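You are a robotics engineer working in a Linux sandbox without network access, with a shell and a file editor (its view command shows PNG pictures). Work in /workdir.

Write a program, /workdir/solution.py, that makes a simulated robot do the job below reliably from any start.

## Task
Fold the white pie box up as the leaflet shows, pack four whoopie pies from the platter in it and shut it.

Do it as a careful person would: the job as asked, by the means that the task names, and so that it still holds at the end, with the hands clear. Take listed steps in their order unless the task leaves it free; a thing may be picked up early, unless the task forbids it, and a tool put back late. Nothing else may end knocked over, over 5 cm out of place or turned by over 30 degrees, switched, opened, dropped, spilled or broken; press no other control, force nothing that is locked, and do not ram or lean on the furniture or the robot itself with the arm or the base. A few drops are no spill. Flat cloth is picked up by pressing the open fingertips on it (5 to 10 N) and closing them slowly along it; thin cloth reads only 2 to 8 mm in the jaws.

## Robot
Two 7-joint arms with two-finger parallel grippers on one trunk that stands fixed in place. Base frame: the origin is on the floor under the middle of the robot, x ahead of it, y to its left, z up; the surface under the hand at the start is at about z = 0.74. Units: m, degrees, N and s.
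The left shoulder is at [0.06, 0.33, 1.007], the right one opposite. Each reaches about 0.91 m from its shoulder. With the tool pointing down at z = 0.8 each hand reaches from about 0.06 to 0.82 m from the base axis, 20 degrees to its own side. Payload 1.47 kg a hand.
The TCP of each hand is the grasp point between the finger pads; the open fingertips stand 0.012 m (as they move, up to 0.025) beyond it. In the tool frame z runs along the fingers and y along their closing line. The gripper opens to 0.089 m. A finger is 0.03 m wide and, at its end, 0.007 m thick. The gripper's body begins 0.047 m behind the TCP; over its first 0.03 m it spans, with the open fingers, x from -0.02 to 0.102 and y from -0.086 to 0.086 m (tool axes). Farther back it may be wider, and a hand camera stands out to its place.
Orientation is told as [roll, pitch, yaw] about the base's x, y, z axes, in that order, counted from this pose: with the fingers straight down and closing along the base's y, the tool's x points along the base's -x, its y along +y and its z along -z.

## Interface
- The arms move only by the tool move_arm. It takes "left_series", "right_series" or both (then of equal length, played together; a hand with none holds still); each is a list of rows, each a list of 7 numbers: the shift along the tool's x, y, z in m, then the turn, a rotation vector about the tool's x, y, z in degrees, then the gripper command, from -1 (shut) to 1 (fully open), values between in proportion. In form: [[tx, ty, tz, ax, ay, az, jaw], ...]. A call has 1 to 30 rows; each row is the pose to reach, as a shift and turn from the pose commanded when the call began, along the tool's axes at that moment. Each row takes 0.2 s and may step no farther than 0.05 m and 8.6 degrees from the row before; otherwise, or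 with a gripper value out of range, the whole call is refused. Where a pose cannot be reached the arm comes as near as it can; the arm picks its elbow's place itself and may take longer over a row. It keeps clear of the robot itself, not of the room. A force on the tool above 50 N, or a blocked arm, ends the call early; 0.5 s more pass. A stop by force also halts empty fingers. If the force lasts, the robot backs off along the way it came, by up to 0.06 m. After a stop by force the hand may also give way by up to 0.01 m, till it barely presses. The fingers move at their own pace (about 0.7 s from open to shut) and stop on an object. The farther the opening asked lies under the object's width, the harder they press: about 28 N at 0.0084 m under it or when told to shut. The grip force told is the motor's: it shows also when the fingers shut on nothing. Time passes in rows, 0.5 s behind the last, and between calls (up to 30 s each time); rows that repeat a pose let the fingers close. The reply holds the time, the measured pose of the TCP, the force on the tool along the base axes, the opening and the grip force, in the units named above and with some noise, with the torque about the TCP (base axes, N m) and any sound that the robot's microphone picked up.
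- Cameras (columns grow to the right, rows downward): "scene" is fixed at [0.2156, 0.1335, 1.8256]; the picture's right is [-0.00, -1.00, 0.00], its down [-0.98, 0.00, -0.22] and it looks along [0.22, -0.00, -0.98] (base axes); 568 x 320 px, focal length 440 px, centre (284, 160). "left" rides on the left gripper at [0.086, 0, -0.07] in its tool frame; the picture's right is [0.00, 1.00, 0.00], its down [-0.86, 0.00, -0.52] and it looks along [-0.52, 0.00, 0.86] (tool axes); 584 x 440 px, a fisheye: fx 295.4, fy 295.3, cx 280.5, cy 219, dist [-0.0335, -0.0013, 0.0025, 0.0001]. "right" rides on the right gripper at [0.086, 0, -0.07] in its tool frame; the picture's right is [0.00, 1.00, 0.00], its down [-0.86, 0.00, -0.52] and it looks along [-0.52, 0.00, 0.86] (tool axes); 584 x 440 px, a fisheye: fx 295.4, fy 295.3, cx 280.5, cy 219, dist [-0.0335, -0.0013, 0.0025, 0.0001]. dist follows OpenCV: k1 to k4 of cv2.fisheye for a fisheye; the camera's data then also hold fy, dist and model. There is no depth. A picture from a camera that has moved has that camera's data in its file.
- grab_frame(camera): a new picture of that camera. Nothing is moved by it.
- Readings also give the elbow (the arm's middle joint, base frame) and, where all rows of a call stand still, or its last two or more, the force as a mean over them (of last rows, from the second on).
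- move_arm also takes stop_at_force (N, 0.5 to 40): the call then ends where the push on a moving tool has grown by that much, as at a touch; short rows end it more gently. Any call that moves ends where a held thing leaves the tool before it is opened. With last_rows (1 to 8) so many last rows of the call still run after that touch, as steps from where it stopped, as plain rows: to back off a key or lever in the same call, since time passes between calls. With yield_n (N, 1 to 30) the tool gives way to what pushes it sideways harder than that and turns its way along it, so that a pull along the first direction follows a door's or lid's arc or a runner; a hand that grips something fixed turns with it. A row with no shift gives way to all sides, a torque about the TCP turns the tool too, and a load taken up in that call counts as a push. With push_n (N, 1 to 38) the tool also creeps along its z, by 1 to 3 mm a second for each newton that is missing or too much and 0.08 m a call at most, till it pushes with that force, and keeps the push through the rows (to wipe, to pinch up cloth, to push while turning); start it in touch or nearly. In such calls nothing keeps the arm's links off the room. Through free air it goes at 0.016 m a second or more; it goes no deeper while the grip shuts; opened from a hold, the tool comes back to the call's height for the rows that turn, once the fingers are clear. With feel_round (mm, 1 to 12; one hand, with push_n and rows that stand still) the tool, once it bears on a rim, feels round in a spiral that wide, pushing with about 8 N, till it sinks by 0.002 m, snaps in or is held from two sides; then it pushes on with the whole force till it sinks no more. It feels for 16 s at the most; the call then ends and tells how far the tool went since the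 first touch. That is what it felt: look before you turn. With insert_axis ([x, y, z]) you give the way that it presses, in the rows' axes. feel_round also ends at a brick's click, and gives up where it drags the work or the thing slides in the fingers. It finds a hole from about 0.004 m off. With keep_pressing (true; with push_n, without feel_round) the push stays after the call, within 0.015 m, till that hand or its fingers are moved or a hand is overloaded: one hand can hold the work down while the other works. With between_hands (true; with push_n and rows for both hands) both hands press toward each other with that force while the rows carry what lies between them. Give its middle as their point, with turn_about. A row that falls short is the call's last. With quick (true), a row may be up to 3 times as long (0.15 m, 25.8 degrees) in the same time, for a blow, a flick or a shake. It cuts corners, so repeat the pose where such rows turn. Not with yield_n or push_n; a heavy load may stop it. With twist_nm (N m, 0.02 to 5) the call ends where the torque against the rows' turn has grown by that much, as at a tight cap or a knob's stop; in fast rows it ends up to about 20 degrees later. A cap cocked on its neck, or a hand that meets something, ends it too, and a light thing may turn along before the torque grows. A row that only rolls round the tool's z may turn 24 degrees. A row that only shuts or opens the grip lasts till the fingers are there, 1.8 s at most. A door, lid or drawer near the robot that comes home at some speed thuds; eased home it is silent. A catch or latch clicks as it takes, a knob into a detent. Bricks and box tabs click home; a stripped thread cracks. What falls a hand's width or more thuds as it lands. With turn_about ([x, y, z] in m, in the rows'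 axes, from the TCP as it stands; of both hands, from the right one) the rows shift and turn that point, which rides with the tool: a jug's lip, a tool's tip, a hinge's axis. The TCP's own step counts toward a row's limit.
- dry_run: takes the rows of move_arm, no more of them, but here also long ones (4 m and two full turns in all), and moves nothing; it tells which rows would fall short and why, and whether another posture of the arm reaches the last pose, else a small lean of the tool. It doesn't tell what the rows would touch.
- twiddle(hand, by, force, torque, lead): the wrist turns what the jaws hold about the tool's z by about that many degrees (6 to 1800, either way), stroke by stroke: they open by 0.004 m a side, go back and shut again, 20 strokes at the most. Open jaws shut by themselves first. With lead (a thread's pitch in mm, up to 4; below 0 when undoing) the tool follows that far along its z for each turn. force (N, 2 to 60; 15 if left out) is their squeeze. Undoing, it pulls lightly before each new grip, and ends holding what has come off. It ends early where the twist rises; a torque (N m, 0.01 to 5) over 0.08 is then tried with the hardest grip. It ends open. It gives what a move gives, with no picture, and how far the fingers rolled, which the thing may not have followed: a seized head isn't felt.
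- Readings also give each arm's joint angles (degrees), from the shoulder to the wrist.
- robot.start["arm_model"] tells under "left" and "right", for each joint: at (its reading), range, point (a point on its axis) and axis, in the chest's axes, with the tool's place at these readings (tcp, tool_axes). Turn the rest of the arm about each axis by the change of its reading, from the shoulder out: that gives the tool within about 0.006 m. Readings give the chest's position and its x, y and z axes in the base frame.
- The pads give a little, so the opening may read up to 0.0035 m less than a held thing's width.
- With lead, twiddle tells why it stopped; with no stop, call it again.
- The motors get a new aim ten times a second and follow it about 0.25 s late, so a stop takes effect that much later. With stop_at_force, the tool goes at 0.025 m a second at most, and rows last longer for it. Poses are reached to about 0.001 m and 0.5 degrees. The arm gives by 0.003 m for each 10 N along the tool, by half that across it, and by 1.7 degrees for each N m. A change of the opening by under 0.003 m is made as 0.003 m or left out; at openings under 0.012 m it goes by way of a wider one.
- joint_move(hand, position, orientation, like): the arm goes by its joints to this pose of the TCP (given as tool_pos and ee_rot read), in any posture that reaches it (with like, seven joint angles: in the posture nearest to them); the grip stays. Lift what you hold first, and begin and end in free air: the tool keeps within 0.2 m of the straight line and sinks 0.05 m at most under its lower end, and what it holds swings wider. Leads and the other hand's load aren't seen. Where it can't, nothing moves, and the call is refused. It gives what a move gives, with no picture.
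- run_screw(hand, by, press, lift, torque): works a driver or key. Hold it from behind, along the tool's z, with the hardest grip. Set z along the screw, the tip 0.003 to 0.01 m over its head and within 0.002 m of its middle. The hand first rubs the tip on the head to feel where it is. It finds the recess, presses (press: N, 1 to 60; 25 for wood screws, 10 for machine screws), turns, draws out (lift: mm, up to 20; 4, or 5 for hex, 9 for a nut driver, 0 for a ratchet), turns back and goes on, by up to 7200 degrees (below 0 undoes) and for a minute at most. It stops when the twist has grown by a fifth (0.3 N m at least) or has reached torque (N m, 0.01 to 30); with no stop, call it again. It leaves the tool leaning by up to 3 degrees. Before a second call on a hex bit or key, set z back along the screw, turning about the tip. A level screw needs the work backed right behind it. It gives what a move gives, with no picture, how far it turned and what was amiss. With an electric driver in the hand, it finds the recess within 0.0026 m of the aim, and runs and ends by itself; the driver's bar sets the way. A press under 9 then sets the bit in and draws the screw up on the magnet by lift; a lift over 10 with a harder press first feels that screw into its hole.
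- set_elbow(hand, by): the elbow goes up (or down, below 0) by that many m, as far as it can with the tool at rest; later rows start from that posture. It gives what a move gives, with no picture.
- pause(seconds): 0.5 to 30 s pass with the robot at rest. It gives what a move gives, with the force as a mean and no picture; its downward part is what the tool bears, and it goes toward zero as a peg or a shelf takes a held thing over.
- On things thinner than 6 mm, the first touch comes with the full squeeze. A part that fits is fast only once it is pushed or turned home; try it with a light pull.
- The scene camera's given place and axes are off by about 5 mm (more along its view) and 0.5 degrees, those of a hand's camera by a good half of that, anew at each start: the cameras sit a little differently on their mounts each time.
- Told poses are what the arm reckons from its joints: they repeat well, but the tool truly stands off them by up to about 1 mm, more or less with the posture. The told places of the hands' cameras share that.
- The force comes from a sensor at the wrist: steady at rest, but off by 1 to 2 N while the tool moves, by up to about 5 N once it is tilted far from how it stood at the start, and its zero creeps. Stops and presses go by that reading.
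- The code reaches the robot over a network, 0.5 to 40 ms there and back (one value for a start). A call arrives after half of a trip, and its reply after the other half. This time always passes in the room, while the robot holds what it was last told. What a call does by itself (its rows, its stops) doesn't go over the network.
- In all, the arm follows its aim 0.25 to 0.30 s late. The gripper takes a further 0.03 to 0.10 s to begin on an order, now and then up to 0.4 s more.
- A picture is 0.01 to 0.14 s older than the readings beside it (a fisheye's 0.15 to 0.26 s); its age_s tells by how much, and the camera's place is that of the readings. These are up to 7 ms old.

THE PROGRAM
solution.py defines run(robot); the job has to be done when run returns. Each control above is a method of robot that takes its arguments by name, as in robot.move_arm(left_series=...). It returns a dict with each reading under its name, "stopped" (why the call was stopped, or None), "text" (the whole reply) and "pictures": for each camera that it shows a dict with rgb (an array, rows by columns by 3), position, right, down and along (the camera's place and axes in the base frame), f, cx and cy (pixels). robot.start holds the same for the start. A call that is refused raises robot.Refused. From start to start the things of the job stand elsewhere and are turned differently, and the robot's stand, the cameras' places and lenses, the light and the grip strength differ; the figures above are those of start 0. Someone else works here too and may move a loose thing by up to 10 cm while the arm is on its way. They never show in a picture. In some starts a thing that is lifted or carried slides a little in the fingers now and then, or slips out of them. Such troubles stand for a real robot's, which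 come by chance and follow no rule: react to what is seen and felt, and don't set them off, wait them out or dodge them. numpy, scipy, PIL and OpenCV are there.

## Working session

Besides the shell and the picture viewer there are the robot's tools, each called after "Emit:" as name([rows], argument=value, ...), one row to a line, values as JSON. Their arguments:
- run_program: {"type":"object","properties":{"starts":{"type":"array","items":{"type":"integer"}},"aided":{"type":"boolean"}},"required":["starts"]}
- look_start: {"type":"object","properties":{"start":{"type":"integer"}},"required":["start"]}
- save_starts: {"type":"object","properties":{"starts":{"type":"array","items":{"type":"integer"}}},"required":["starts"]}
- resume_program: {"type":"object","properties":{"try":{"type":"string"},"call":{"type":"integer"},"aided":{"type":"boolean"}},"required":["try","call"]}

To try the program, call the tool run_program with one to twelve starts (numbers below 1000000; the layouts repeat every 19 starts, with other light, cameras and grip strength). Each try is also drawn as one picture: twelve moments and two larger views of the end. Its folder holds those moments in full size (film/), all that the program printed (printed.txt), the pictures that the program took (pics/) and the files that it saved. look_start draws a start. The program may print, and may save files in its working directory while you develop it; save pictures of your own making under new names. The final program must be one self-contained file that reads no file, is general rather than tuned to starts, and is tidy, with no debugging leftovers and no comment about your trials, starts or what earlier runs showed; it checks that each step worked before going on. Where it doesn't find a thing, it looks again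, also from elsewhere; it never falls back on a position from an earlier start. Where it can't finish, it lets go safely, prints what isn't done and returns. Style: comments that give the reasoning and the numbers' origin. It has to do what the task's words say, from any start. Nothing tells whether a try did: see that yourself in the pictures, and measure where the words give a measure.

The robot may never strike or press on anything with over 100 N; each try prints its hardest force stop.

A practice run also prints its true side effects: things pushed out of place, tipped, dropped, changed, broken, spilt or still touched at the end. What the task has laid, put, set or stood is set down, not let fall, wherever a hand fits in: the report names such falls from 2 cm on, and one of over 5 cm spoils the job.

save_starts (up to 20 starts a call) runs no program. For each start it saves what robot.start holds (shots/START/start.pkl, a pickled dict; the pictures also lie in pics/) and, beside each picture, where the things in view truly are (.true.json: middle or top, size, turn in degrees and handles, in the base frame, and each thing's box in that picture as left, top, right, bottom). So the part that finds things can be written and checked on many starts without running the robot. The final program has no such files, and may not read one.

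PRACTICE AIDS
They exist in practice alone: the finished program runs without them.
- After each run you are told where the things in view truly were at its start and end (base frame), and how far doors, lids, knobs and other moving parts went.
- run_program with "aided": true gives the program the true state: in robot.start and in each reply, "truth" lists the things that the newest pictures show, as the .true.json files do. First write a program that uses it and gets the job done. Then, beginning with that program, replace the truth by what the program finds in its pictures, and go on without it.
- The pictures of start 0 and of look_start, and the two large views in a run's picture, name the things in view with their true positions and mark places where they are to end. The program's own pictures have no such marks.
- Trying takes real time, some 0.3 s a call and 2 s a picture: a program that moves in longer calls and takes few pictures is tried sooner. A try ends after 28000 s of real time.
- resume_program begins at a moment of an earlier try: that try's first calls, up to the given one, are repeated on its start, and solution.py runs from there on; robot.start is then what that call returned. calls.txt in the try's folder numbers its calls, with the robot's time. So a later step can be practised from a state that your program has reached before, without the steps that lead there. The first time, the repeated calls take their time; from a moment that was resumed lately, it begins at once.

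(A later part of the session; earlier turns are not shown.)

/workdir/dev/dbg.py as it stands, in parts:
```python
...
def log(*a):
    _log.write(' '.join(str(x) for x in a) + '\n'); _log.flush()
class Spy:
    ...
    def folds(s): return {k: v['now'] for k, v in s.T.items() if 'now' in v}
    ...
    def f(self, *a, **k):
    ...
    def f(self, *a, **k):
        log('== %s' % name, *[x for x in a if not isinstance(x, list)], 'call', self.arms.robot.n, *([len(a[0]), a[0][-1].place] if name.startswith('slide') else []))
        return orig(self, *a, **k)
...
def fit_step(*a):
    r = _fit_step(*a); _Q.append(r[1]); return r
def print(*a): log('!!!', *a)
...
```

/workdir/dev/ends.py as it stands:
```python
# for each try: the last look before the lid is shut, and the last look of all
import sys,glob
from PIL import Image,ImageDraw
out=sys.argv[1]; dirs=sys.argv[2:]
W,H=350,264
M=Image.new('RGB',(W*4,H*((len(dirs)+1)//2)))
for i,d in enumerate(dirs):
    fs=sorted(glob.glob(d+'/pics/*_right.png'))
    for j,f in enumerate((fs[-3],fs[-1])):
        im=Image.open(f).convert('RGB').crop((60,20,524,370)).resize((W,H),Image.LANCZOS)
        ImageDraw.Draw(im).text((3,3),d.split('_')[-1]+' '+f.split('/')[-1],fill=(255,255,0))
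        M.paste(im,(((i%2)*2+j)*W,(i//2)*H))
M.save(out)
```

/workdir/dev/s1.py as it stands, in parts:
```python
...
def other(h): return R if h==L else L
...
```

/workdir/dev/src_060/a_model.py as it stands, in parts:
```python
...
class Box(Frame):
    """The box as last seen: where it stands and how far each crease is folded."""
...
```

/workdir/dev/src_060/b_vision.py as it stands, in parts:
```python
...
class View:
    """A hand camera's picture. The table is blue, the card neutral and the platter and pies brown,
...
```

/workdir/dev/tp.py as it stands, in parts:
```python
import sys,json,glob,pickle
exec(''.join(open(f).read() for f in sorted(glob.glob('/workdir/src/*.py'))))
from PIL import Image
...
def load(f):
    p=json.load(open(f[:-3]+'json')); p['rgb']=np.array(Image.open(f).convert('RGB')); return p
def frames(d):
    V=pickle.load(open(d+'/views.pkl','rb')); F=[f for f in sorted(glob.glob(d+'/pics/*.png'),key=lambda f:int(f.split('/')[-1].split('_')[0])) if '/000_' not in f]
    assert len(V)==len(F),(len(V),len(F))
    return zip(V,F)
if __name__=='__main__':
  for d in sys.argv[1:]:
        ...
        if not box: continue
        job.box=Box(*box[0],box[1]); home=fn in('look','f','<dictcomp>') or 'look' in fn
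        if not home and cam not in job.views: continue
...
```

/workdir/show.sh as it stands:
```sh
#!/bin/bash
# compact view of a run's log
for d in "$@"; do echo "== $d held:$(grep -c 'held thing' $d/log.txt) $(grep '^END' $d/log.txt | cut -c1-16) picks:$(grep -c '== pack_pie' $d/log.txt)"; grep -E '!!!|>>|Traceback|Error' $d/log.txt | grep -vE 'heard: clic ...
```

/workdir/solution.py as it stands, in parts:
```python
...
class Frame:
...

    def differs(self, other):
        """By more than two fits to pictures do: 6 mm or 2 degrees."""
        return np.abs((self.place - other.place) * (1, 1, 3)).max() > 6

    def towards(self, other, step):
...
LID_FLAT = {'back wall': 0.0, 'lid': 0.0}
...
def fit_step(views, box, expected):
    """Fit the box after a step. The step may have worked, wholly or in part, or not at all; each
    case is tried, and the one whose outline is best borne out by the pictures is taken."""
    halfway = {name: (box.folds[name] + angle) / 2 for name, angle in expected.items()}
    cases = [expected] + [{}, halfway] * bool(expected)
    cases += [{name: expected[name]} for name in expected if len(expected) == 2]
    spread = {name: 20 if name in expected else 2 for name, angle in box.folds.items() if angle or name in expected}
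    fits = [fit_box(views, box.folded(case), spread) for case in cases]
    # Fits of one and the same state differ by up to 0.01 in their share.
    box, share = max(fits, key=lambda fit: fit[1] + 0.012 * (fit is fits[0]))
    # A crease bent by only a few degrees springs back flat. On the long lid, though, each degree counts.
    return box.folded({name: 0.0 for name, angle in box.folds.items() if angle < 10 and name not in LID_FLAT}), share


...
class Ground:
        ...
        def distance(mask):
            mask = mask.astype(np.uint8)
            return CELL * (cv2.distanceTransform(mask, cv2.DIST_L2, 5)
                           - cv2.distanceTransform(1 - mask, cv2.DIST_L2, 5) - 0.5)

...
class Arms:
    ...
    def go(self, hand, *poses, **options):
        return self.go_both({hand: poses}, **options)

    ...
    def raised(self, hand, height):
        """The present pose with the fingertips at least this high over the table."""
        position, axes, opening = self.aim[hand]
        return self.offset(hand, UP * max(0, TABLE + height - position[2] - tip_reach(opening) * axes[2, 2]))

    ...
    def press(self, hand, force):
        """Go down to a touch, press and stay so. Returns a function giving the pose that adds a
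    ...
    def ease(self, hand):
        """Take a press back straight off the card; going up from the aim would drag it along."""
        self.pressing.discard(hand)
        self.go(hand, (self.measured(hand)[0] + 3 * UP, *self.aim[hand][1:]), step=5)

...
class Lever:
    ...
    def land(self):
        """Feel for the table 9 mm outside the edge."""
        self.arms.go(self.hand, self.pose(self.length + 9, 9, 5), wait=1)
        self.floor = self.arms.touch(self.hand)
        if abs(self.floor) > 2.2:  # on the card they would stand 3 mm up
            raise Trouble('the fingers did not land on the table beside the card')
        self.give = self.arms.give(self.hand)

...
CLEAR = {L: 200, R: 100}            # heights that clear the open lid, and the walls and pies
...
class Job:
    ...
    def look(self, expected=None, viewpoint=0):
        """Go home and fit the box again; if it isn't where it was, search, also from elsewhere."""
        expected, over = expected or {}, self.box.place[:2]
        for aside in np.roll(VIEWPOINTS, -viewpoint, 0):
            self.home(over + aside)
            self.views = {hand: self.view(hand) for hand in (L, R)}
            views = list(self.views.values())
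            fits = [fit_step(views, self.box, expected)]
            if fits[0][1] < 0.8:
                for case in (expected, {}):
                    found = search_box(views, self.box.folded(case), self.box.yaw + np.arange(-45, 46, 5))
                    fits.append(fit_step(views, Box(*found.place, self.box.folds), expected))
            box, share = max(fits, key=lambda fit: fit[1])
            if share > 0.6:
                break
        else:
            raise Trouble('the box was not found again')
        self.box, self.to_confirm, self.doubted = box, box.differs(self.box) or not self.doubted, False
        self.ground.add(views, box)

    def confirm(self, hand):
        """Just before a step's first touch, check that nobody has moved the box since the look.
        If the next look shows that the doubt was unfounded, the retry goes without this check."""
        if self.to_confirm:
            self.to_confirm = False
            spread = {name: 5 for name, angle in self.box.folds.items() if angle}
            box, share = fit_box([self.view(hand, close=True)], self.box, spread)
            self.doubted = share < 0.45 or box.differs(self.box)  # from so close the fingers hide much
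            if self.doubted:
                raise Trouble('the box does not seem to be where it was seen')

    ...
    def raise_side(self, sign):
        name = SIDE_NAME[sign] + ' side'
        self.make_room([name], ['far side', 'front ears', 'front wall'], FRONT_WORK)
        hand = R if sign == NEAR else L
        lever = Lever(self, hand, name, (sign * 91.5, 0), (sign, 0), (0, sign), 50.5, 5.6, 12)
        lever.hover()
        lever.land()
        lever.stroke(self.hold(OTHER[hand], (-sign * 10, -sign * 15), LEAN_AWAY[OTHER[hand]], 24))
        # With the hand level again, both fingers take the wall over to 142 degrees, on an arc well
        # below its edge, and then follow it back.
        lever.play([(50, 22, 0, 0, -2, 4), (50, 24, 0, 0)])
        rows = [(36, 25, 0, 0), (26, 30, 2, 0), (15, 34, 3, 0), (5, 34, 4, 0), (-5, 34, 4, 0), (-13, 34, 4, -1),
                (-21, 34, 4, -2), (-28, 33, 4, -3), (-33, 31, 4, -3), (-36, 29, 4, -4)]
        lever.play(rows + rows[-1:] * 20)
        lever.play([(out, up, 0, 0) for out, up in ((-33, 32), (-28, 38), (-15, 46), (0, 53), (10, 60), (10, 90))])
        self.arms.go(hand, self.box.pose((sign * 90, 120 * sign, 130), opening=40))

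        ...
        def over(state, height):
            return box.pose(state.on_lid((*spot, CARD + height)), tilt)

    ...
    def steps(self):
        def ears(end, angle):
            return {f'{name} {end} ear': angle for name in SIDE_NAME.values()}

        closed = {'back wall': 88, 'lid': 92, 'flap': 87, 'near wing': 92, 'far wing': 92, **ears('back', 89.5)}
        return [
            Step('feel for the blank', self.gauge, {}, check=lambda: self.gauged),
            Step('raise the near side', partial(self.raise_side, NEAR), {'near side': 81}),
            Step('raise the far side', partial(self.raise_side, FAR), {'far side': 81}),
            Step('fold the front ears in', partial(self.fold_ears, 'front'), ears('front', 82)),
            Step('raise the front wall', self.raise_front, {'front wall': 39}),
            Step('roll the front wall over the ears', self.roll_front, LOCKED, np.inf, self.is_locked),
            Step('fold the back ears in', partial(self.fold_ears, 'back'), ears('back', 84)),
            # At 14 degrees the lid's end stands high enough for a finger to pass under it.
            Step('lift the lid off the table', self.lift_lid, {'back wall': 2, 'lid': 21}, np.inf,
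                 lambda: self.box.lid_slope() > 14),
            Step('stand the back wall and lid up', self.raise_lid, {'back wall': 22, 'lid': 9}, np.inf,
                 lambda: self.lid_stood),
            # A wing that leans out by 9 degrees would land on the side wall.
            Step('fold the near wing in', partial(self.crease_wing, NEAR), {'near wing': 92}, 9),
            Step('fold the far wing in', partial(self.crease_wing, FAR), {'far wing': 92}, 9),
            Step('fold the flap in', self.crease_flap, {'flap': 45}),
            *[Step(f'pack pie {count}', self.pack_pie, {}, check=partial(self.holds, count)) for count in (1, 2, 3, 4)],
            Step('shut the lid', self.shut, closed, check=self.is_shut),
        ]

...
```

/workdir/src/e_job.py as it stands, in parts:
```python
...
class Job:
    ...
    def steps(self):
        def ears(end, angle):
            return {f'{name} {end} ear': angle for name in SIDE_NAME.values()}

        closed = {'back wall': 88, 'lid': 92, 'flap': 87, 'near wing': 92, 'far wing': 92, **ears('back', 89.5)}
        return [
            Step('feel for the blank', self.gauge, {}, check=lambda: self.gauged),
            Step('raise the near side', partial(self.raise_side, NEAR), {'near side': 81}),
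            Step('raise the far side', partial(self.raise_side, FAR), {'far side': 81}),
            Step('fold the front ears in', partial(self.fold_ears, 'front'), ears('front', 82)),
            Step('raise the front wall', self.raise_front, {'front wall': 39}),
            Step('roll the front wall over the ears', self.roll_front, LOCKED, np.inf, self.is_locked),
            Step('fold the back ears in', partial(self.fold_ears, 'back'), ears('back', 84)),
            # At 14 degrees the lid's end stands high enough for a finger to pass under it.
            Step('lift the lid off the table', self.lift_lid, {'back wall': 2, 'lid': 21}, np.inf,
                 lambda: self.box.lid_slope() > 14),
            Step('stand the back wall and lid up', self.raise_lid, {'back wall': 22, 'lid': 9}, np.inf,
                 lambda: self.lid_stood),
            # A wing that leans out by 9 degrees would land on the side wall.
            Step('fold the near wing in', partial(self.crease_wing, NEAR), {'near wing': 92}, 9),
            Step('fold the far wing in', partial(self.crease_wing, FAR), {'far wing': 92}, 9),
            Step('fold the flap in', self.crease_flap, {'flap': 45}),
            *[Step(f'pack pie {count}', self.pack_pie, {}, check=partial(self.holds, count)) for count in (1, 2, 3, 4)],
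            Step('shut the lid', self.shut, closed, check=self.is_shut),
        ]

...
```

```bash
cd /workdir; ./show.sh runs/061_*; for d in runs/061_*; do echo $d; grep -E "touch_blank:[0-9]+<gauge" $d/log.txt | tail -2 | cut -c1-110;  grep -E "land:" $d/log.txt | awk 'NR%2==0' | sed -E 's/.*\| ([lr]) \[[^]]* ([-0-9.]+) *\] F.*/\1\2/' | tr '\n' ' '; echo; grep LOOK $d/log.txt | grep -oE "q [0-9.]+|'(lid|back wall|flap|near wing|far wing)': \([^)]*\)" | tr '\n' ' '; echo;  grep confirm $d/log.txt | awk '{printf "%s ", $3}'; echo; done; python dev/ends.py /tmp/ends061.png runs/061_*
```

```text
== runs/061_start52 held:2 END 423 689.5 {' picks:4
== runs/061_start56 held:1 END 431 685.0 {' picks:4
== runs/061_start57 held:4 END 413 668.0 {' picks:4
== runs/061_start58 held:2 END 422 688.4 {' picks:4
== runs/061_start59 held:1 END 420 691.3 {' picks:4
== runs/061_start60 held:2 END 456 742.9 {' picks:4
!!! While trying to fold the front ears in: the box does not seem to be where it was seen.
!!! While trying to fold the near wing in: the box does not seem to be where it was seen.
!!! While trying to fold the flap in: the box does not seem to be where it was seen.
!!! While trying to fold the flap in: the box does not seem to be where it was seen.
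runs/061_start52
     #15 t22 touch_blank:1036<gauge:1040 | l [ -0.2 210.4   3.5] F[-0.3 -0.1  0.5] w0.0 g22.3 j7 -125 e1303 
     #16 t24 touch_blank:1036<gauge:1040 | r [  -0.2 -125.3    6.1] F[ 0.1 -0.2  0.4] w0.0 g22.0 j7 -126 e1169
r-0. l0.5 r0.1 l0.2 l-0. l-0.8 l0.5 
q 0.94 q 0.99 q 0.99 q 0.97 q 0.99 q 0.98 q 0.99 q 0.99 q 0.99 q 0.99 'back wall': (0, None) 'lid': (19, 18.6) q 0.99 'back wall': (19, None) 'lid': (13, 13.1) q 0.99 'near wing': (92, 92.4) q 0.98 'far wing': (92, 93.1) q 0.96 'lid': (8, 3.5) 'flap': (45, 45.2) q 0.98 'lid': (7, 3.5) q 0.98 'lid': (7, 3.5) q 0.98 'lid': (7, 3.5) q 0.98 'lid': (7, 3.5) q 0.97 'back wall': (90, 87.5) 'lid': (87, 92.6) 'flap': (87, 87.1) 'near wing': (92, None) 'far wing': (92, None) 
0.67 0.65 0.99 0.96 0.89 0.97 0.91 0.99 0.99 0.88 0.99 1.00 0.97 1.00 0.99 
runs/061_start56
     #15 t20 touch_blank:1036<gauge:1040 | l [ -0.  209.9   3.1] F[ 0.1 -0.2  0.4] w0.0 g22.5 j7 -175 e1284 
     #16 t22 touch_blank:1036<gauge:1040 | r [  -0.5 -125.3    3.3] F[-0.  -0.2  0.6] w0.0 g21.6 j7 -70 e1220 
r0.5 l0.1 r0.5 l0. l0.2 l0.6 l0.1 
q 1.0 q 1.0 q 1.0 q 0.99 q 0.96 q 1.0 q 0.96 q 0.97 q 0.98 q 0.96 q 0.96 'back wall': (-1, None) 'lid': (20, 18.4) q 0.95 'back wall': (18, None) 'lid': (15, 13.1) q 0.96 'lid': (11, 4.1) 'near wing': (93, 92.8) q 0.93 'lid': (10, 3.2) 'far wing': (90, 92.4) q 0.87 'lid': (9, 3.3) 'flap': (44, 45.7) q 0.88 'lid': (9, 3.3) q 0.88 'lid': (9, 3.3) q 0.88 'lid': (9, 3.3) q 0.87 'lid': (9, 3.3) q 0.95 'back wall': (89, 87.5) 'lid': (89, 92.6) 'flap': (87, 87.1) 'near wing': (92, None) 'far wing': (92, None) 
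0.98 0.94 0.98 0.77 0.96 0.99 0.70 0.97 0.97 0.88 0.95 0.95 1.00 0.99 0.96 0.89 
runs/061_start57
     #15 t21 touch_blank:1036<gauge:1040 | l [  0.4 209.8   3.2] F[-0.1  0.3  0.5] w0.0 g16.1 j7 -161 e1280 
     #16 t23 touch_blank:1036<gauge:1040 | r [   0.1 -125.2    3.1] F[-0.2 -0.   0.5] w0.0 g15.9 j7 -92 e1212 
r0.3 l0.4 r0.1 l0.3 l0.4 l0.2 l0.3 
q 1.0 q 0.99 q 0.99 q 0.98 q 0.99 q 0.99 q 0.99 q 0.99 q 0.99 'back wall': (0, None) 'lid': (18, 17.5) q 0.99 'back wall': (21, None) 'lid': (10, 11.1) q 0.99 'near wing': (92, 92.8) q 0.98 'far wing': (91, 92.5) q 0.99 'lid': (7, 4.1) 'flap': (45, 45.3) q 0.98 'lid': (7, 4.1) q 1.0 'lid': (7, 4.1) q 0.99 q 0.99 q 0.98 'back wall': (88, 87.6) 'lid': (89, 92.8) 'flap': (87, 86.9) 'near wing': (92, 92.2) 'far wing': (92, 92.0) 
1.00 0.97 1.00 0.99 0.96 0.96 0.97 0.95 0.80 0.97 1.00 1.00 0.97 1.00 
runs/061_start58
     #15 t21 touch_blank:1036<gauge:1040 | l [  0.1 209.9   3.2] F[-0.1  0.   0.6] w0.0 g19.2 j7 -138 e1288 
     #16 t23 touch_blank:1036<gauge:1040 | r [  -0.1 -125.2    2.6] F[0.2 0.2 0.5] w0.0 g18.9 j7 -116 e1196 
r0.5 l0.2 r0.4 l0.3 l0.1 l0.2 l0.2 
q 1.0 q 1.0 q 1.0 q 0.98 q 0.97 q 0.98 q 0.99 q 0.98 q 0.97 q 0.97 'back wall': (-1, None) 'lid': (20, 18.6) q 0.94 'back wall': (21, None) 'lid': (10, 10.2) q 0.95 'near wing': (92, 91.9) q 0.94 'far wing': (92, 93.6) q 0.94 'flap': (44, 45.5) q 0.93 q 0.93 q 0.92 q 0.94 q 0.95 'back wall': (85, 87.5) 'lid': (89, 92.5) 'flap': (90, 87.2) 'near wing': (92, 91.5) 'far wing': (93, 93.0) 
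0.99 0.98 0.95 0.97 0.99 0.84 0.97 0.94 0.95 0.87 0.94 0.99 1.00 0.98 0.85 
runs/061_start59
     #15 t23 touch_blank:1036<gauge:1040 | l [  0.2 209.9   3.2] F[-0.  -0.3  0.2] w0.0 g22.8 j7 -127 e1304 
     #16 t25 touch_blank:1036<gauge:1040 | r [  -0.2 -125.     3.7] F[-0.3 -0.1  0.2] w0.0 g22.2 j7 -117 e1217
r0.4 l0.3 r0.2 l0.3 l0.5 l0.3 l0.2 
q 0.94 q 1.0 q 1.0 q 0.98 q 0.99 q 0.97 q 0.98 q 0.99 q 0.98 q 0.99 'back wall': (1, None) 'lid': (18, 18.5) q 0.94 'back wall': (18, None) 'lid': (14, 13.9) q 0.96 'near wing': (92, 93.0) q 0.97 'lid': (10, 5.5) 'far wing': (92, 92.8) q 0.96 'lid': (8, 3.2) 'flap': (43, 45.5) q 0.95 'lid': (8, 3.2) q 0.97 'lid': (8, 3.2) q 0.97 'lid': (8, 3.2) q 0.97 'lid': (8, 3.2) q 0.98 'back wall': (89, 87.5) 'lid': (88, 92.6) 'flap': (87, 87.1) 'near wing': (92, None) 'far wing': (92, None) 
0.80 0.79 0.98 0.98 0.98 0.92 0.99 0.99 0.98 0.90 0.90 1.00 1.00 0.99 0.77 
runs/061_start60
     #15 t21 touch_blank:1036<gauge:1040 | l [  0.  210.4   3.2] F[0.  0.2 0. ] w0.0 g21.4 j7 -156 e1286 
     #16 t23 touch_blank:1036<gauge:1040 | r [  -0.3 -124.6    3.6] F[0.3 0.2 0.7] w0.0 g22.2 j7 -82 e1274 
r0.3 l0.2 r0.4 l0.3 l0.5 l0. l0.3 
q 1.0 q 1.0 q 1.0 q 0.97 q 0.97 q 0.98 q 0.98 q 0.98 q 0.98 q 0.99 q 0.98 'back wall': (-1, None) 'lid': (19, 18.2) q 0.97 'back wall': (17, None) 'lid': (15, 13.6) q 0.96 'near wing': (0, 0.1) q 0.87 'near wing': (93, 92.5) q 0.93 'lid': (12, 8.4) 'far wing': (92, 93.7) q 0.92 'lid': (12, 8.4) 'flap': (0, 0.0) q 0.84 'back wall': (13, 17.7) 'lid': (10, 4.7) 'flap': (30, 45.2) q 0.88 'lid': (10, 4.7) 'flap': (43, 45.2) q 0.92 'lid': (9, 4.7) q 0.91 'lid': (9, 4.7) q 0.88 'lid': (9, 4.7) q 0.9 'lid': (9, 4.7) q 0.99 'back wall': (87, 87.5) 'lid': (90, 92.5) 'flap': (87, 87.2) 'near wing': (92, 92.0) 'far wing': (92, 93.1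) 
0.96 0.96 0.98 0.96 0.93 0.80 0.97 0.98 0.94 0.98 0.93 1.00 0.97 1.00 0.89 0.79 
```

View /tmp/ends061.png

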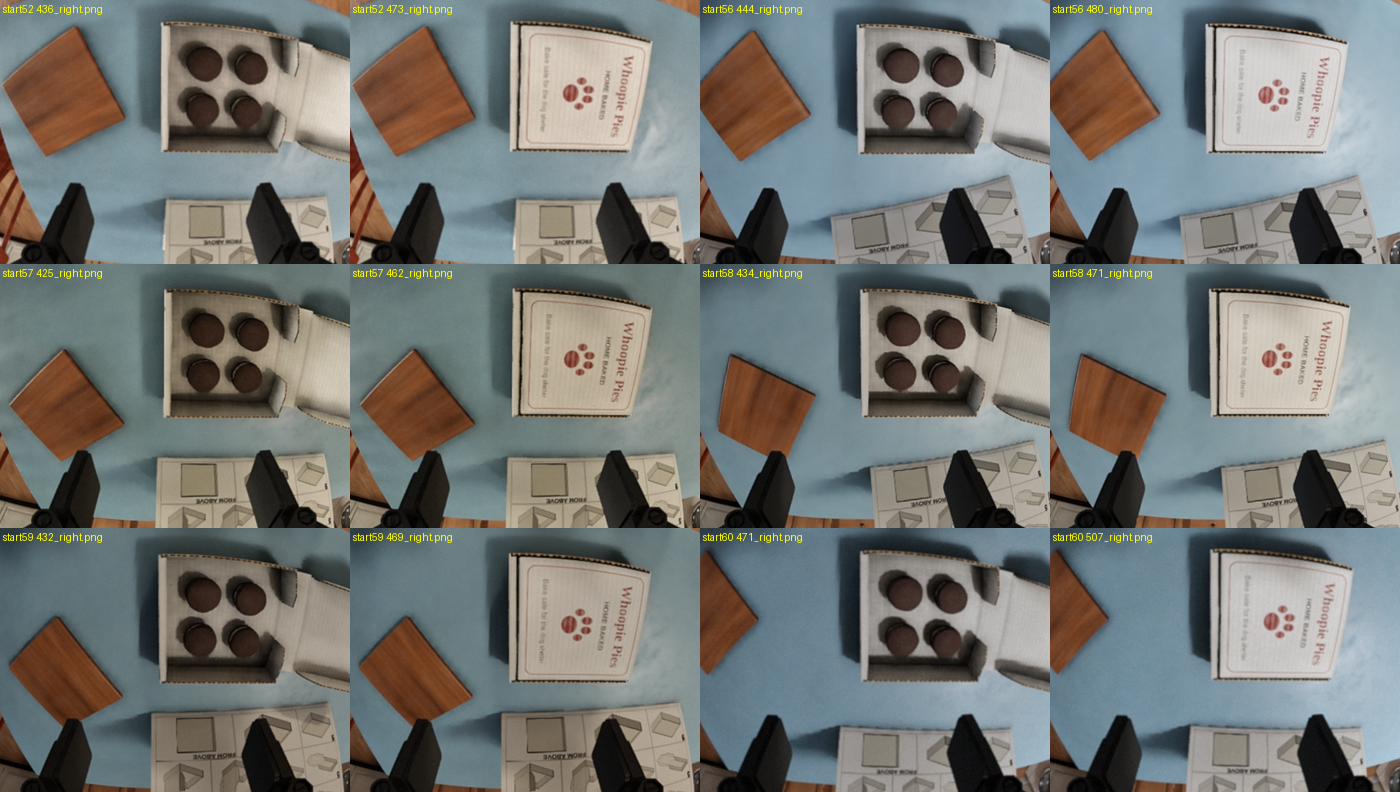

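```bash
cd /workdir; grep -E "confirm|LOOK|!!!|^==" runs/061_start60/log.txt | cut -c1-210 | sed -E 's/\[\(.*//' | sed -n 1,75p
```

```text
== gauge call 11
   confirm q 0.96 [ 1.3 -0.7  0.2]
#21 LOOK q 1.0 [387.6 126.9 -20.9] err [-0.5  2.6 -0.3] {} clicks 0 t27  J [   4  -29    0  138    0   72 -141] [  53    3   -5  107    0   70 -132]
== raise_side -1 call 21
== slide_blank call 21 14 [425. 260.   0.]
   confirm q 0.96 [ 0.8 -0.2  0.1]
#32 LOOK q 1.0 [421.5 245.7  -3.9] err [-0.9  2.4 -0. ] {} clicks 0 t43  J [  -4  -19  -12  129   -4   69 -158] [  51   30    5   69   -3   81 -124]
   confirm q 0.98 [ 1.3 -0.1 -0. ]
#54 LOOK q 1.0 [421.3 246.1  -3.9] err [-0.8  2.8 -0.4] {'near side': (81, 80.5)} clicks 0 t83  J [   1  -21  -14  131   -5   70 -155] [  51   27    4   74   -2   80 -125]
== raise_side 1 call 54
   confirm q 0.96 [3.4 0.8 0.1]
#76 LOOK q 0.97 [420.1 245.7  -3.8] err [-0.9  2.7 -0.2] {'far side': (79, 80.8)} clicks 0 t126  J [  10  -22  -22  130   -9   70 -152] [  46   27   11   74   -6   79 -123]
== fold_ears front call 76
   confirm q 0.93 [-2.  -8.8  0.1]
!!! While trying to fold the front ears in: the box does not seem to be where it was seen.
#84 LOOK q 0.97 [420.  245.5  -3.9] err [-1.   2.5 -0.2] {'near front ear': (0, -0.8), 'far front ear': (0, -2.8)} clicks 0 t136  J [  12  -22  -24  130   -9   70 -152] [  46   27   11   74   -6   79 -123]
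== fold_ears front call 84
#102 LOOK q 0.98 [420.4 245.9  -3.7] err [-0.7  2.5 -0.2] {'near side': (80, 76.3), 'near front ear': (82, 81.3), 'far front ear': (86, 81.5)} clicks 0 t172  J [  23  -34  -24  138  -13   74 -138] [  41   11   
== raise_front call 102
   confirm q 0.80 [ 0.5 -0.5 -0. ]
#122 LOOK q 0.98 [419.1 245.6  -3.9] err [-1.1  2.2 -0.4] {'front wall': (43, 39.7), 'far front ear': (86, 81.5)} clicks 0 t205  J [  15  -22  -26  130  -10   70 -151] [  42   28   17   75   -9   79 -121]
== roll_front call 122
   confirm q 0.97 [-1.5 -2.6  0.2]
#169 LOOK q 0.98 [418.5 246.2  -4.1] err [-0.4  1.8  0. ] {'front wall': (90, 89.4), 'wall top': (85, 86.5), 'inner wall': (94, 92.7), 'near side': (89, None), 'near front ear': (90, 89.6), 'far side': (88, 89.
== fold_ears back call 169
== slide_tray call 169 12 [425. 130.   0.]
   confirm q 0.98 [-0.7  0.6 -0.1]
#180 LOOK q 0.98 [425.5 130.8  -0.3] err [-0.6  1.8 -0.3] {} clicks 2 t291  J [  24  -22  -18  131   -7   71 -135] [  32    8   14  100   -3   72 -132]
   confirm q 0.94 [-0.9 -1.   0.2]
#199 LOOK q 0.99 [424.8 130.4  -0.3] err [-0.6  1.8 -0. ] {'near back ear': (84, 82.9), 'far back ear': (78, 82.9)} clicks 2 t327  J [  15  -21  -11  131   -4   70 -138] [  46    9    0  100    0   72 -134]
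== lift_lid call 199
   confirm q 0.98 [ 2.1 -5.2 -0.1]
#222 LOOK q 0.98 [424.3 128.6  -0.2] err [-0.7  1.6 -0.2] {'back wall': (-1, None), 'lid': (19, 18.2), 'far back ear': (78, 82.9)} clicks 2 t366 
== raise_lid call 222
   confirm q 0.93 [-2.   0.1 -0.3]
#243 LOOK q 0.97 [423.8 128.2  -0.2] err [-0.2  1.2 -0.2] {'back wall': (17, None), 'lid': (15, 13.6)} clicks 2 t402 
== crease_wing -1 call 243
   confirm q 1.00 [-1.8 -6.1  0.2]
!!! While trying to fold the near wing in: the box does not seem to be where it was seen.
#253 LOOK q 0.96 [423.6 128.1  -0.2] err [-0.4  1.1 -0.2] {'near wing': (0, 0.1)} clicks 2 t413 
== crease_wing -1 call 253
#280 LOOK q 0.87 [424.4 128.9  -0.4] err [ 0.1  2.2 -0.1] {'near wing': (93, 92.5), 'far back ear': (78, 82.4)} clicks 2 t463 
== crease_wing 1 call 280
   confirm q 0.97 [ 0.6  0.9 -0.3]
#306 LOOK q 0.93 [423.8 129.2  -0.3] err [-0.2  2.2 -0.3] {'lid': (12, 8.4), 'far wing': (92, 93.7)} clicks 2 t513 
== crease_flap call 306
   confirm q 1.00 [  2.9 -10.3   0.4]
!!! While trying to fold the flap in: the box does not seem to be where it was seen.
#316 LOOK q 0.92 [423.7 129.2  -0.3] err [-0.3  2.2 -0.3] {'lid': (12, 8.4), 'flap': (0, 0.0)} clicks 2 t528 
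== crease_flap call 316
#339 LOOK q 0.84 [424.5 128.8  -0.6] err [ 0.2  1.8 -0.3] {'back wall': (13, 17.7), 'lid': (10, 4.7), 'flap': (30, 45.2)} clicks 2 t570 
== crease_flap call 339
   confirm q 0.89 [ 0.8 -7.1  0.1]
!!! While trying to fold the flap in: the box does not seem to be where it was seen.
#349 LOOK q 0.88 [423.3 129.5  -0.4] err [-0.8  2.6 -0.4] {'lid': (10, 4.7), 'flap': (43, 45.2)} clicks 2 t582 
== pack_pie call 349
#367 LOOK q 0.92 [424.  129.5  -0.3] err [ 0.   2.5 -0.3] {'lid': (9, 4.7)} clicks 2 t608 
== pack_pie call 367
#385 LOOK q 0.91 [423.8 129.8  -0.4] err [-0.2  2.8 -0.4] {'lid': (9, 4.7)} clicks 2 t633 
== pack_pie call 385
#403 LOOK q 0.88 [423.9 129.5  -0.3] err [-0.1  2.5 -0.3] {'lid': (9, 4.7)} clicks 2 t658 
== pack_pie call 403
#421 LOOK q 0.9 [423.5 129.5  -0.4] err [-0.5  2.5 -0.4] {'lid': (9, 4.7)} clicks 2 t684 
== shut call 421
   confirm q 0.79 [-0.2 -2.5 -0.4]
#456 LOOK q 0.99 [423.9 128.6  -0.7] err [ 0.2  2.  -0.4] {'back wall': (87, 87.5), 'lid': (90, 92.5), 'flap': (87, 87.2), 'near back ear': (90, 89.6), 'near wing': (92, 92.0), 'far back ear': (90, None), 'far 
!!! The box is folded, holds four pies and is shut.
```

```bash
cd /workdir; cat > dev/replay.py <<'E'
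import sys,glob,pickle,json,re,numpy as np
from PIL import Image
from multiprocessing import Pool
src=''.join(open(f).read() for f in sorted(glob.glob('src/*.py')))
if len(sys.argv)>2: assert sys.argv[1] in src; src=src.replace(sys.argv[1],sys.argv[2])
exec(src)
np.set_printoptions(suppress=True,precision=1,linewidth=200)
def one(d):
    V=pickle.load(open(d+'/views.pkl','rb'))
    P=sorted(f for f in glob.glob(d+'/pics/*.json') if not f.split('/')[-1].startswith('000'))
    assert len(P)==len(V),(len(P),len(V))
    steps=[(int(re.search(r'call (\d+)',l)[1]),l.split()[1],l.split()[2]) for l in open(d+'/log.txt') if l.startswith('== ')]
    S={s.what:s.rests for s in Job.steps(Job.__new__(Job))}
    box=None;out=[]
    for i,v in enumerate(V):
        if v[2] not in('look','<dictcomp>') or v[1]!='left' or i<4: continue
        st=[s for s in steps if s[0]<v[0]][-1]
        key={'lift_lid':'lift the lid off the table','raise_lid':'stand the back wall and lid up','crease_flap':'fold the flap in','shut':'shut the lid','pack_pie':'pack pie 1','crease_wing':'fold the %s wing in'%('near' if st[2]=='-1' else 'far')}.get(st[1])
        if not key: box=None if box is None or not box.folds['lid'] else box; continue
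        if box is None: box=Box(*v[4][0],v[4][1])
        box=Box(*v[4][0],box.folds)
        views=[]
        for k in (i,i+1):
            j=json.load(open(P[k])); j['rgb']=np.array(Image.open(P[k][:-5]+'.png').convert('RGB'))
            views.append(View(V[k][1],j,v[3][V[k][1]]))
        box,q=fit_step(views,box,S[key]); t={**V[i][6],**V[i+1][6]}
        out.append('%s q%.2f '%(st[1][:9],q)+' '.join('%s%.0f/%s'%(n[0],box.folds[n],'%.0f'%t[n] if n in t else '') for n in ['back wall','lid']+[n for n in S[key] if 'wing' in n or n=='flap'][:1]))
    return d[5:]+' '+' | '.join(o for k,o in enumerate(out) if not(o.startswith('pack') and out[k-1].startswith('pack')))
if __name__=='__main__':
    with Pool(4) as p:
        for r in p.map(one,sorted(glob.glob('runs/061_*'))+sorted(glob.glob('runs/060_start5[345]'))): print(r)
E
python dev/replay.py; python dev/replay.py "20 if name in expected else 2 for" "20 if name in expected else 6 if name in LID_FLAT else 2 for"
```

```text
061_start52 lift_lid q0.99 b-0/ l19/19 | raise_lid q0.99 b19/ l13/13 | crease_wi q0.99 b18/ l12/11 n92/92 | crease_wi q0.98 b16/ l10/7 f92/93 | crease_fl q0.96 b15/ l8/4 f45/45 | pack_pie q0.98 b15/ l7/4 | shut q0.97 b90/88 l87/93 f87/87
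061_start56 lift_lid q0.96 b-1/ l20/18 | raise_lid q0.95 b18/ l15/13 | crease_wi q0.96 b14/ l11/4 n93/93 | crease_wi q0.93 b13/ l10/3 f90/92 | crease_fl q0.87 b13/ l9/3 f44/46 | pack_pie q0.88 b13/ l9/3 | shut q0.95 b89/88 l89/93 f87/87
061_start57 lift_lid q0.99 b-0/ l18/18 | raise_lid q0.99 b21/ l10/11 | crease_wi q0.99 b20/ l9/9 n92/93 | crease_wi q0.98 b18/ l8/7 f91/92 | crease_fl q0.99 b17/ l7/4 f45/45 | pack_pie q0.98 b17/ l7/4 | shut q0.98 b88/88 l89/93 f87/87
061_start58 lift_lid q0.97 b-1/ l20/19 | raise_lid q0.94 b21/ l10/10 | crease_wi q0.95 b20/ l9/7 n92/92 | crease_wi q0.94 b19/ l7/4 f92/94 | crease_fl q0.94 b18/ l6/4 f44/46 | pack_pie q0.93 b19/ l6/4 | shut q0.95 b85/88 l89/92 f90/87
061_start59 lift_lid q0.99 b1/ l18/18 | raise_lid q0.94 b18/ l14/14 | crease_wi q0.96 b16/ l12/11 n92/93 | crease_wi q0.97 b14/ l10/6 f92/93 | crease_fl q0.96 b13/ l8/3 f43/46 | pack_pie q0.95 b13/ l8/3 | shut q0.98 b89/88 l88/93 f87/87
061_start60 lift_lid q0.98 b-1/ l19/18 | raise_lid q0.97 b17/ l15/14 | crease_wi q0.96 b17/ l14/14 n0/0 | crease_wi q0.87 b16/18 l13/11 n93/92 | crease_wi q0.93 b15/ l12/8 f92/94 | crease_fl q0.92 b15/ l12/8 f0/0 | crease_fl q0.84 b13/18 l10/5 f30/45 | crease_fl q0.88 b14/ l10/5 f43/45 | pack_pie q0.92 b14/ l9/5 | shut q0.99 b87/88 l90/92 f87/87
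060_start53 lift_lid q0.99 b0/ l16/15 | raise_lid q0.96 b19/ l12/12 | crease_wi q0.98 b16/ l9/5 n92/93 | crease_wi q0.97 b16/ l8/4 f91/93 | crease_fl q0.95 b15/ l7/3 f43/44 | pack_pie q0.96 b16/ l7/3 | shut q0.98 b87/88 l88/93 f90/87
060_start54 lift_lid q0.91 b-0/ l16/15 | raise_lid q0.80 b21/ l10/9 | crease_wi q0.80 b21/ l9/9 n93/92 | crease_fl q0.73 b19/ l9/6 f43/45 | pack_pie q0.74 b19/ l9/6 | shut q0.92 b86/88 l89/92 f88/87
060_start55 lift_lid q0.99 b1/ l15/16 | raise_lid q0.98 b19/ l12/12 | crease_wi q0.99 b18/ l11/11 n92/92 | crease_wi q0.91 b17/ l10/8 f93/94 | crease_fl q0.92 b15/ l9/6 f42/45 | pack_pie q0.92 b16/ l8/6 | shut q0.99 b88/88 l88/93 f87/87
061_start52 lift_lid q0.99 b-0/ l19/19 | raise_lid q0.99 b19/ l13/13 | crease_wi q0.99 b18/ l11/11 n92/92 | crease_wi q0.97 b17/ l8/7 f92/93 | crease_fl q0.96 b16/ l6/4 f46/45 | pack_pie q0.98 b16/ l5/4 | shut q0.97 b90/88 l87/93 f87/87
061_start56 lift_lid q0.96 b-1/ l20/18 | raise_lid q0.95 b18/ l15/13 | crease_wi q0.95 b16/ l8/4 n93/93 | crease_wi q0.93 b15/ l8/3 f90/92 | crease_fl q0.87 b14/ l9/3 f44/46 | pack_pie q0.88 b14/ l9/3 | shut q0.94 b89/88 l89/93 f87/87
061_start57 lift_lid q0.99 b-0/ l18/18 | raise_lid q0.99 b21/ l10/11 | crease_wi q0.98 b20/ l9/9 n92/93 | crease_wi q0.97 b18/ l9/7 f91/92 | crease_fl q0.99 b17/ l7/4 f45/45 | pack_pie q0.98 b17/ l7/4 | shut q0.99 b88/88 l88/93 f87/87
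061_start58 lift_lid q0.97 b-1/ l20/19 | raise_lid q0.94 b21/ l10/10 | crease_wi q0.94 b21/ l8/7 n92/92 | crease_wi q0.93 b20/ l5/4 f92/94 | crease_fl q0.93 b19/ l5/4 f45/46 | pack_pie q0.92 b20/ l4/4 | shut q0.94 b85/88 l89/92 f90/87
061_start59 lift_lid q0.99 b1/ l18/18 | raise_lid q0.94 b18/ l14/14 | crease_wi q0.96 b17/ l11/11 n92/93 | crease_wi q0.97 b14/ l9/6 f92/93 | crease_fl q0.96 b14/ l7/3 f43/46 | pack_pie q0.95 b13/ l8/3 | shut q0.99 b89/88 l88/93 f87/87
061_start60 lift_lid q0.98 b-1/ l19/18 | raise_lid q0.97 b17/ l15/14 | crease_wi q0.96 b18/ l14/14 n0/0 | crease_wi q0.87 b17/18 l13/11 n93/92 | crease_wi q0.93 b16/ l11/8 f92/94 | crease_fl q0.92 b16/ l11/8 f0/0 | crease_fl q0.82 b14/18 l9/5 f40/45 | crease_fl q0.88 b15/ l8/5 f44/45 | pack_pie q0.91 b15/ l7/5 | shut q0.98 b87/88 l89/92 f87/87
060_start53 lift_lid q0.99 b0/ l16/15 | raise_lid q0.96 b19/ l12/12 | crease_wi q0.98 b17/ l7/5 n92/93 | crease_wi q0.97 b17/ l6/4 f92/93 | crease_fl q0.95 b16/ l7/3 f43/44 | pack_pie q0.95 b16/ l6/3 | shut q0.98 b87/88 l88/93 f90/87
060_start54 lift_lid q0.91 b-0/ l16/15 | raise_lid q0.80 b21/ l10/9 | crease_wi q0.80 b21/ l9/9 n93/92 | crease_fl q0.74 b19/ l9/6 f42/45 | pack_pie q0.74 b18/ l10/6 | shut q0.91 b86/88 l89/92 f88/87
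060_start55 lift_lid q0.99 b1/ l15/16 | raise_lid q0.98 b19/ l12/12 | crease_wi q0.98 b19/ l10/11 n92/92 | crease_wi q0.91 b16/ l10/8 f93/94 | crease_fl q0.92 b15/ l9/6 f42/45 | pack_pie q0.92 b16/ l8/6 | shut q0.99 b88/88 l88/93 f87/87
```

```bash
cd /workdir; python - <<'E'
import sys; sys.path.insert(0,'dev'); from sub import *
sub(B,"""    spread = {name: 20 if name in expected else 2 for name, angle in box.folds.items() if angle or name in expected}
""","""    # Other creases stay as they were, but for the two on which the open lid slowly sags.
    spread = {name: 20 if name in expected else 6 if name in LID_FLAT else 2
              for name, angle in box.folds.items() if angle or name in expected}
""")
sub(A,"""    def differs(self, other):
        \"\"\"By more than two fits to pictures do: 6 mm or 2 degrees.\"\"\"
        return np.abs((self.place - other.place) * (1, 1, 3)).max() > 6
""","""    def distance(self, other):
        \"\"\"The greatest difference in place; a degree of turn counts as 3 mm.\"\"\"
        return np.abs((self.place - other.place) * (1, 1, 3)).max()
""")
sub(J,"""        self.box, self.to_confirm, self.doubted = box, box.differs(self.box) or not self.doubted, False
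""","""        moved = box.distance(self.box) > 6  # two looks agree to 2 or 3 mm
        self.box, self.to_confirm, self.doubted = box, moved or not self.doubted, False
""")
sub(J,"""            self.doubted = share < 0.45 or box.differs(self.box)  # from so close the fingers hide much
""","""            # From so close the fingers hide much, and a single slanting view may be 10 mm off.
            self.doubted = share < 0.45 or box.distance(self.box) > 11
""")
sub(J,"self.lift_lid, {'back wall': 2, 'lid': 21}","self.lift_lid, {'back wall': 1, 'lid': 18}")
sub(J,"self.raise_lid, {'back wall': 22, 'lid': 9}","self.raise_lid, {'back wall': 20, 'lid': 12}")
E
grep -n differs src/*.py; cat src/*.py > solution.py; awk 'length>120' solution.py; python -m pyflakes solution.py 2>/dev/null; python -m pycodestyle --max-line-length=120 solution.py 2>/dev/null | head; python -c "import solution"; grep -nE "start [0-9]|trial|run [0-9]|earlier|debug|truth|open\(" solution.py; sed -n '/^HOME = /,/^class Job/p' solution.py; sed -n '/def home/,/def unwind/p;/def touch_blank/,/def slide_tray/p' solution.py
```

```text
243:    a close picture from an earlier, wider view of the same camera."""
373:        trial = apply(state)
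374:        return np.concatenate([part.misses(trial) for part in edges])
400:            trial, score = Box(*box.place[:2], yaw, box.folds), 0
402:                mask = view.silhouette(trial)
HOME = {L: (180, 35), R: (-90, 0)}  # v and yaw of the hands over the box between steps
HOME_HEIGHT = 255                   # from here each camera sees nearly the whole blank
CLEAR = {L: 200, R: 100}            # heights that clear the open lid, and the walls and pies
VIEWPOINTS = ((0, 0), (-40, -60), (40, 60), (40, -50), (-30, 50))  # shifts of home for further looks
LEAN_AWAY = {L: rx(-35) @ rz(180), R: rx(35)}  # a holding hand leans to its own side, clear of the other
# The best y for the box while the hands work on its front and on its lid: either end then lies
# between the shoulders, and the blank's front end stays clear of the right arm's side of the table.
FRONT_WORK, LID_WORK = 260, 130
# With the front wall locked, the side walls and front ears are drawn upright too.
LOCKED = {'front wall': 89.5, 'wall top': 85, 'inner wall': 94, 'near side': 89, 'far side': 89,
          'near front ear': 89.5, 'far front ear': 89.5}
PIE_GRIP = 47  # the cake gives way with about 0.45 N a mm from 52 on: 2 N here, far under the 7 that dent
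# Where the pies go: 18 mm apart, and far enough from the walls for the lid's wings and flap.
PLACES = ((36, 37), (-36, 37), (36, -35), (-36, -35))


def on_blank(frame, hand, height):
    """The hand's pose at one of two spots far apart on the blank: on its lid and on its front wall."""
    v, yaw = (210, 45) if hand == L else (-125, -30)
    return frame.pose((0, v, height), rz(yaw))


# rests are the angles at which a step's creases come to rest, slack how far they may fall short.
Step = collections.namedtuple('Step', 'what action rests slack check', defaults=(14, lambda: True))


class Job:
    def home(self, over):
        """Both hands straight up out of the work, then high above this place, open for the view."""
        arms = self.arms
        for hand in list(arms.pressing):
            arms.ease(hand)

        def above(hand):
            away = np.clip(over[:2], (360, 60), (520, 330)) + (0, HOME[hand][0]) - SHOULDER[hand]
            spot = SHOULDER[hand] + away * min(1, 650 / np.linalg.norm(away))  # an arm's reach this high up
            return Frame(*spot, arms.heading(hand)).pose((0, 0, HOME_HEIGHT), opening=WIDE)

        for _ in range(2):
            try:
                arms.go_both({hand: [arms.raised(hand, CLEAR[hand]), above(hand)] for hand in HOME})
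                arms.face({hand: yaw for hand, (_, yaw) in HOME.items()})
                break
            except Trouble:
                self.unwind()
        for hand in HOME:
            # The arm picks its elbow's place as it goes, and over many moves the shoulder's three
            # joints drift towards postures from which the next step is out of reach.
            if np.abs(np.subtract(arms.reply[hand + '_joint angles'], EASY_POSTURE[hand])[:3]).max() > 40:
                arms.by_joints(hand, arms.aim[hand])
        arms.go_both({hand: [arms.aim[hand]] for hand in HOME})  # a picture is up to 0.26 s old

    def unwind(self):
    def touch_blank(self):
        """Set both hands' fingertips on the blank, and return the heights at which they meet it."""
        arms = self.arms
        arms.go_both({hand: [on_blank(self.box, hand, 80)] for hand in (L, R)}, wait=1)
        self.confirm(L)
        arms.go_both({hand: [on_blank(self.box, hand, 14)] for hand in (L, R)}, wait=1)
        return {hand: arms.touch(hand, 18) for hand in (L, R)}

    def gauge(self):
        """A hand's told height can be off by as much as the card is thick, so measure it on the card."""
        heights = self.touch_blank()
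        if max(abs(height - CARD) for height in heights.values()) > 7:
            raise Trouble('the fingertips met something other than the flat blank')
        for hand, height in heights.items():
            self.arms.correct(hand, (height - CARD) * UP)
        self.gauged = True

    def slide_blank(self, way):
        """The fingertips press with 8 N and draw the blank along; it takes 2.6 N each."""
        arms, paths = self.arms, {}
        for hand, height in self.touch_blank().items():
            give = arms.give(hand)
            poses = [on_blank(frame, hand, height) for frame in [self.box] + way]
            moves = [np.zeros(3)] + [b[0] - a[0] for a, b in zip(poses, poses[1:])]
            paths[hand] = [shifted(each, give @ (2.6 * move / (np.linalg.norm(move) + 0.5) - 8 * UP))
                           for each, move in zip(poses, moves)]
            paths[hand] += [paths[hand][-1], on_blank(way[-1], hand, height + 2)]
        arms.play(paths)

    def slide_tray(self, way):
```

```bash
cd /workdir; python - <<'E'
import sys; sys.path.insert(0,'dev'); from sub import *
sub(J,"""        lever.land()
        yield arms.press(R, 24)
        arms.go(L, arms.raised(L, CLEAR[L]))
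        arms.ease(R)
        arms.go(R, *arc[::-1], step=10)
        arms.go(R, over(box, 40))
""","""        try:
            lever.land()
            yield arms.press(R, 24)
        finally:
            arms.go(L, arms.raised(L, CLEAR[L]))
            arms.ease(R)
            arms.go(R, *arc[::-1], step=10)
            arms.go(R, over(box, 40))
""")
E
cat src/*.py > solution.py; awk 'length>120' solution.py; python -c "import solution"; cp solution.py dev/solution_062.py
```

```text
(no output)
```

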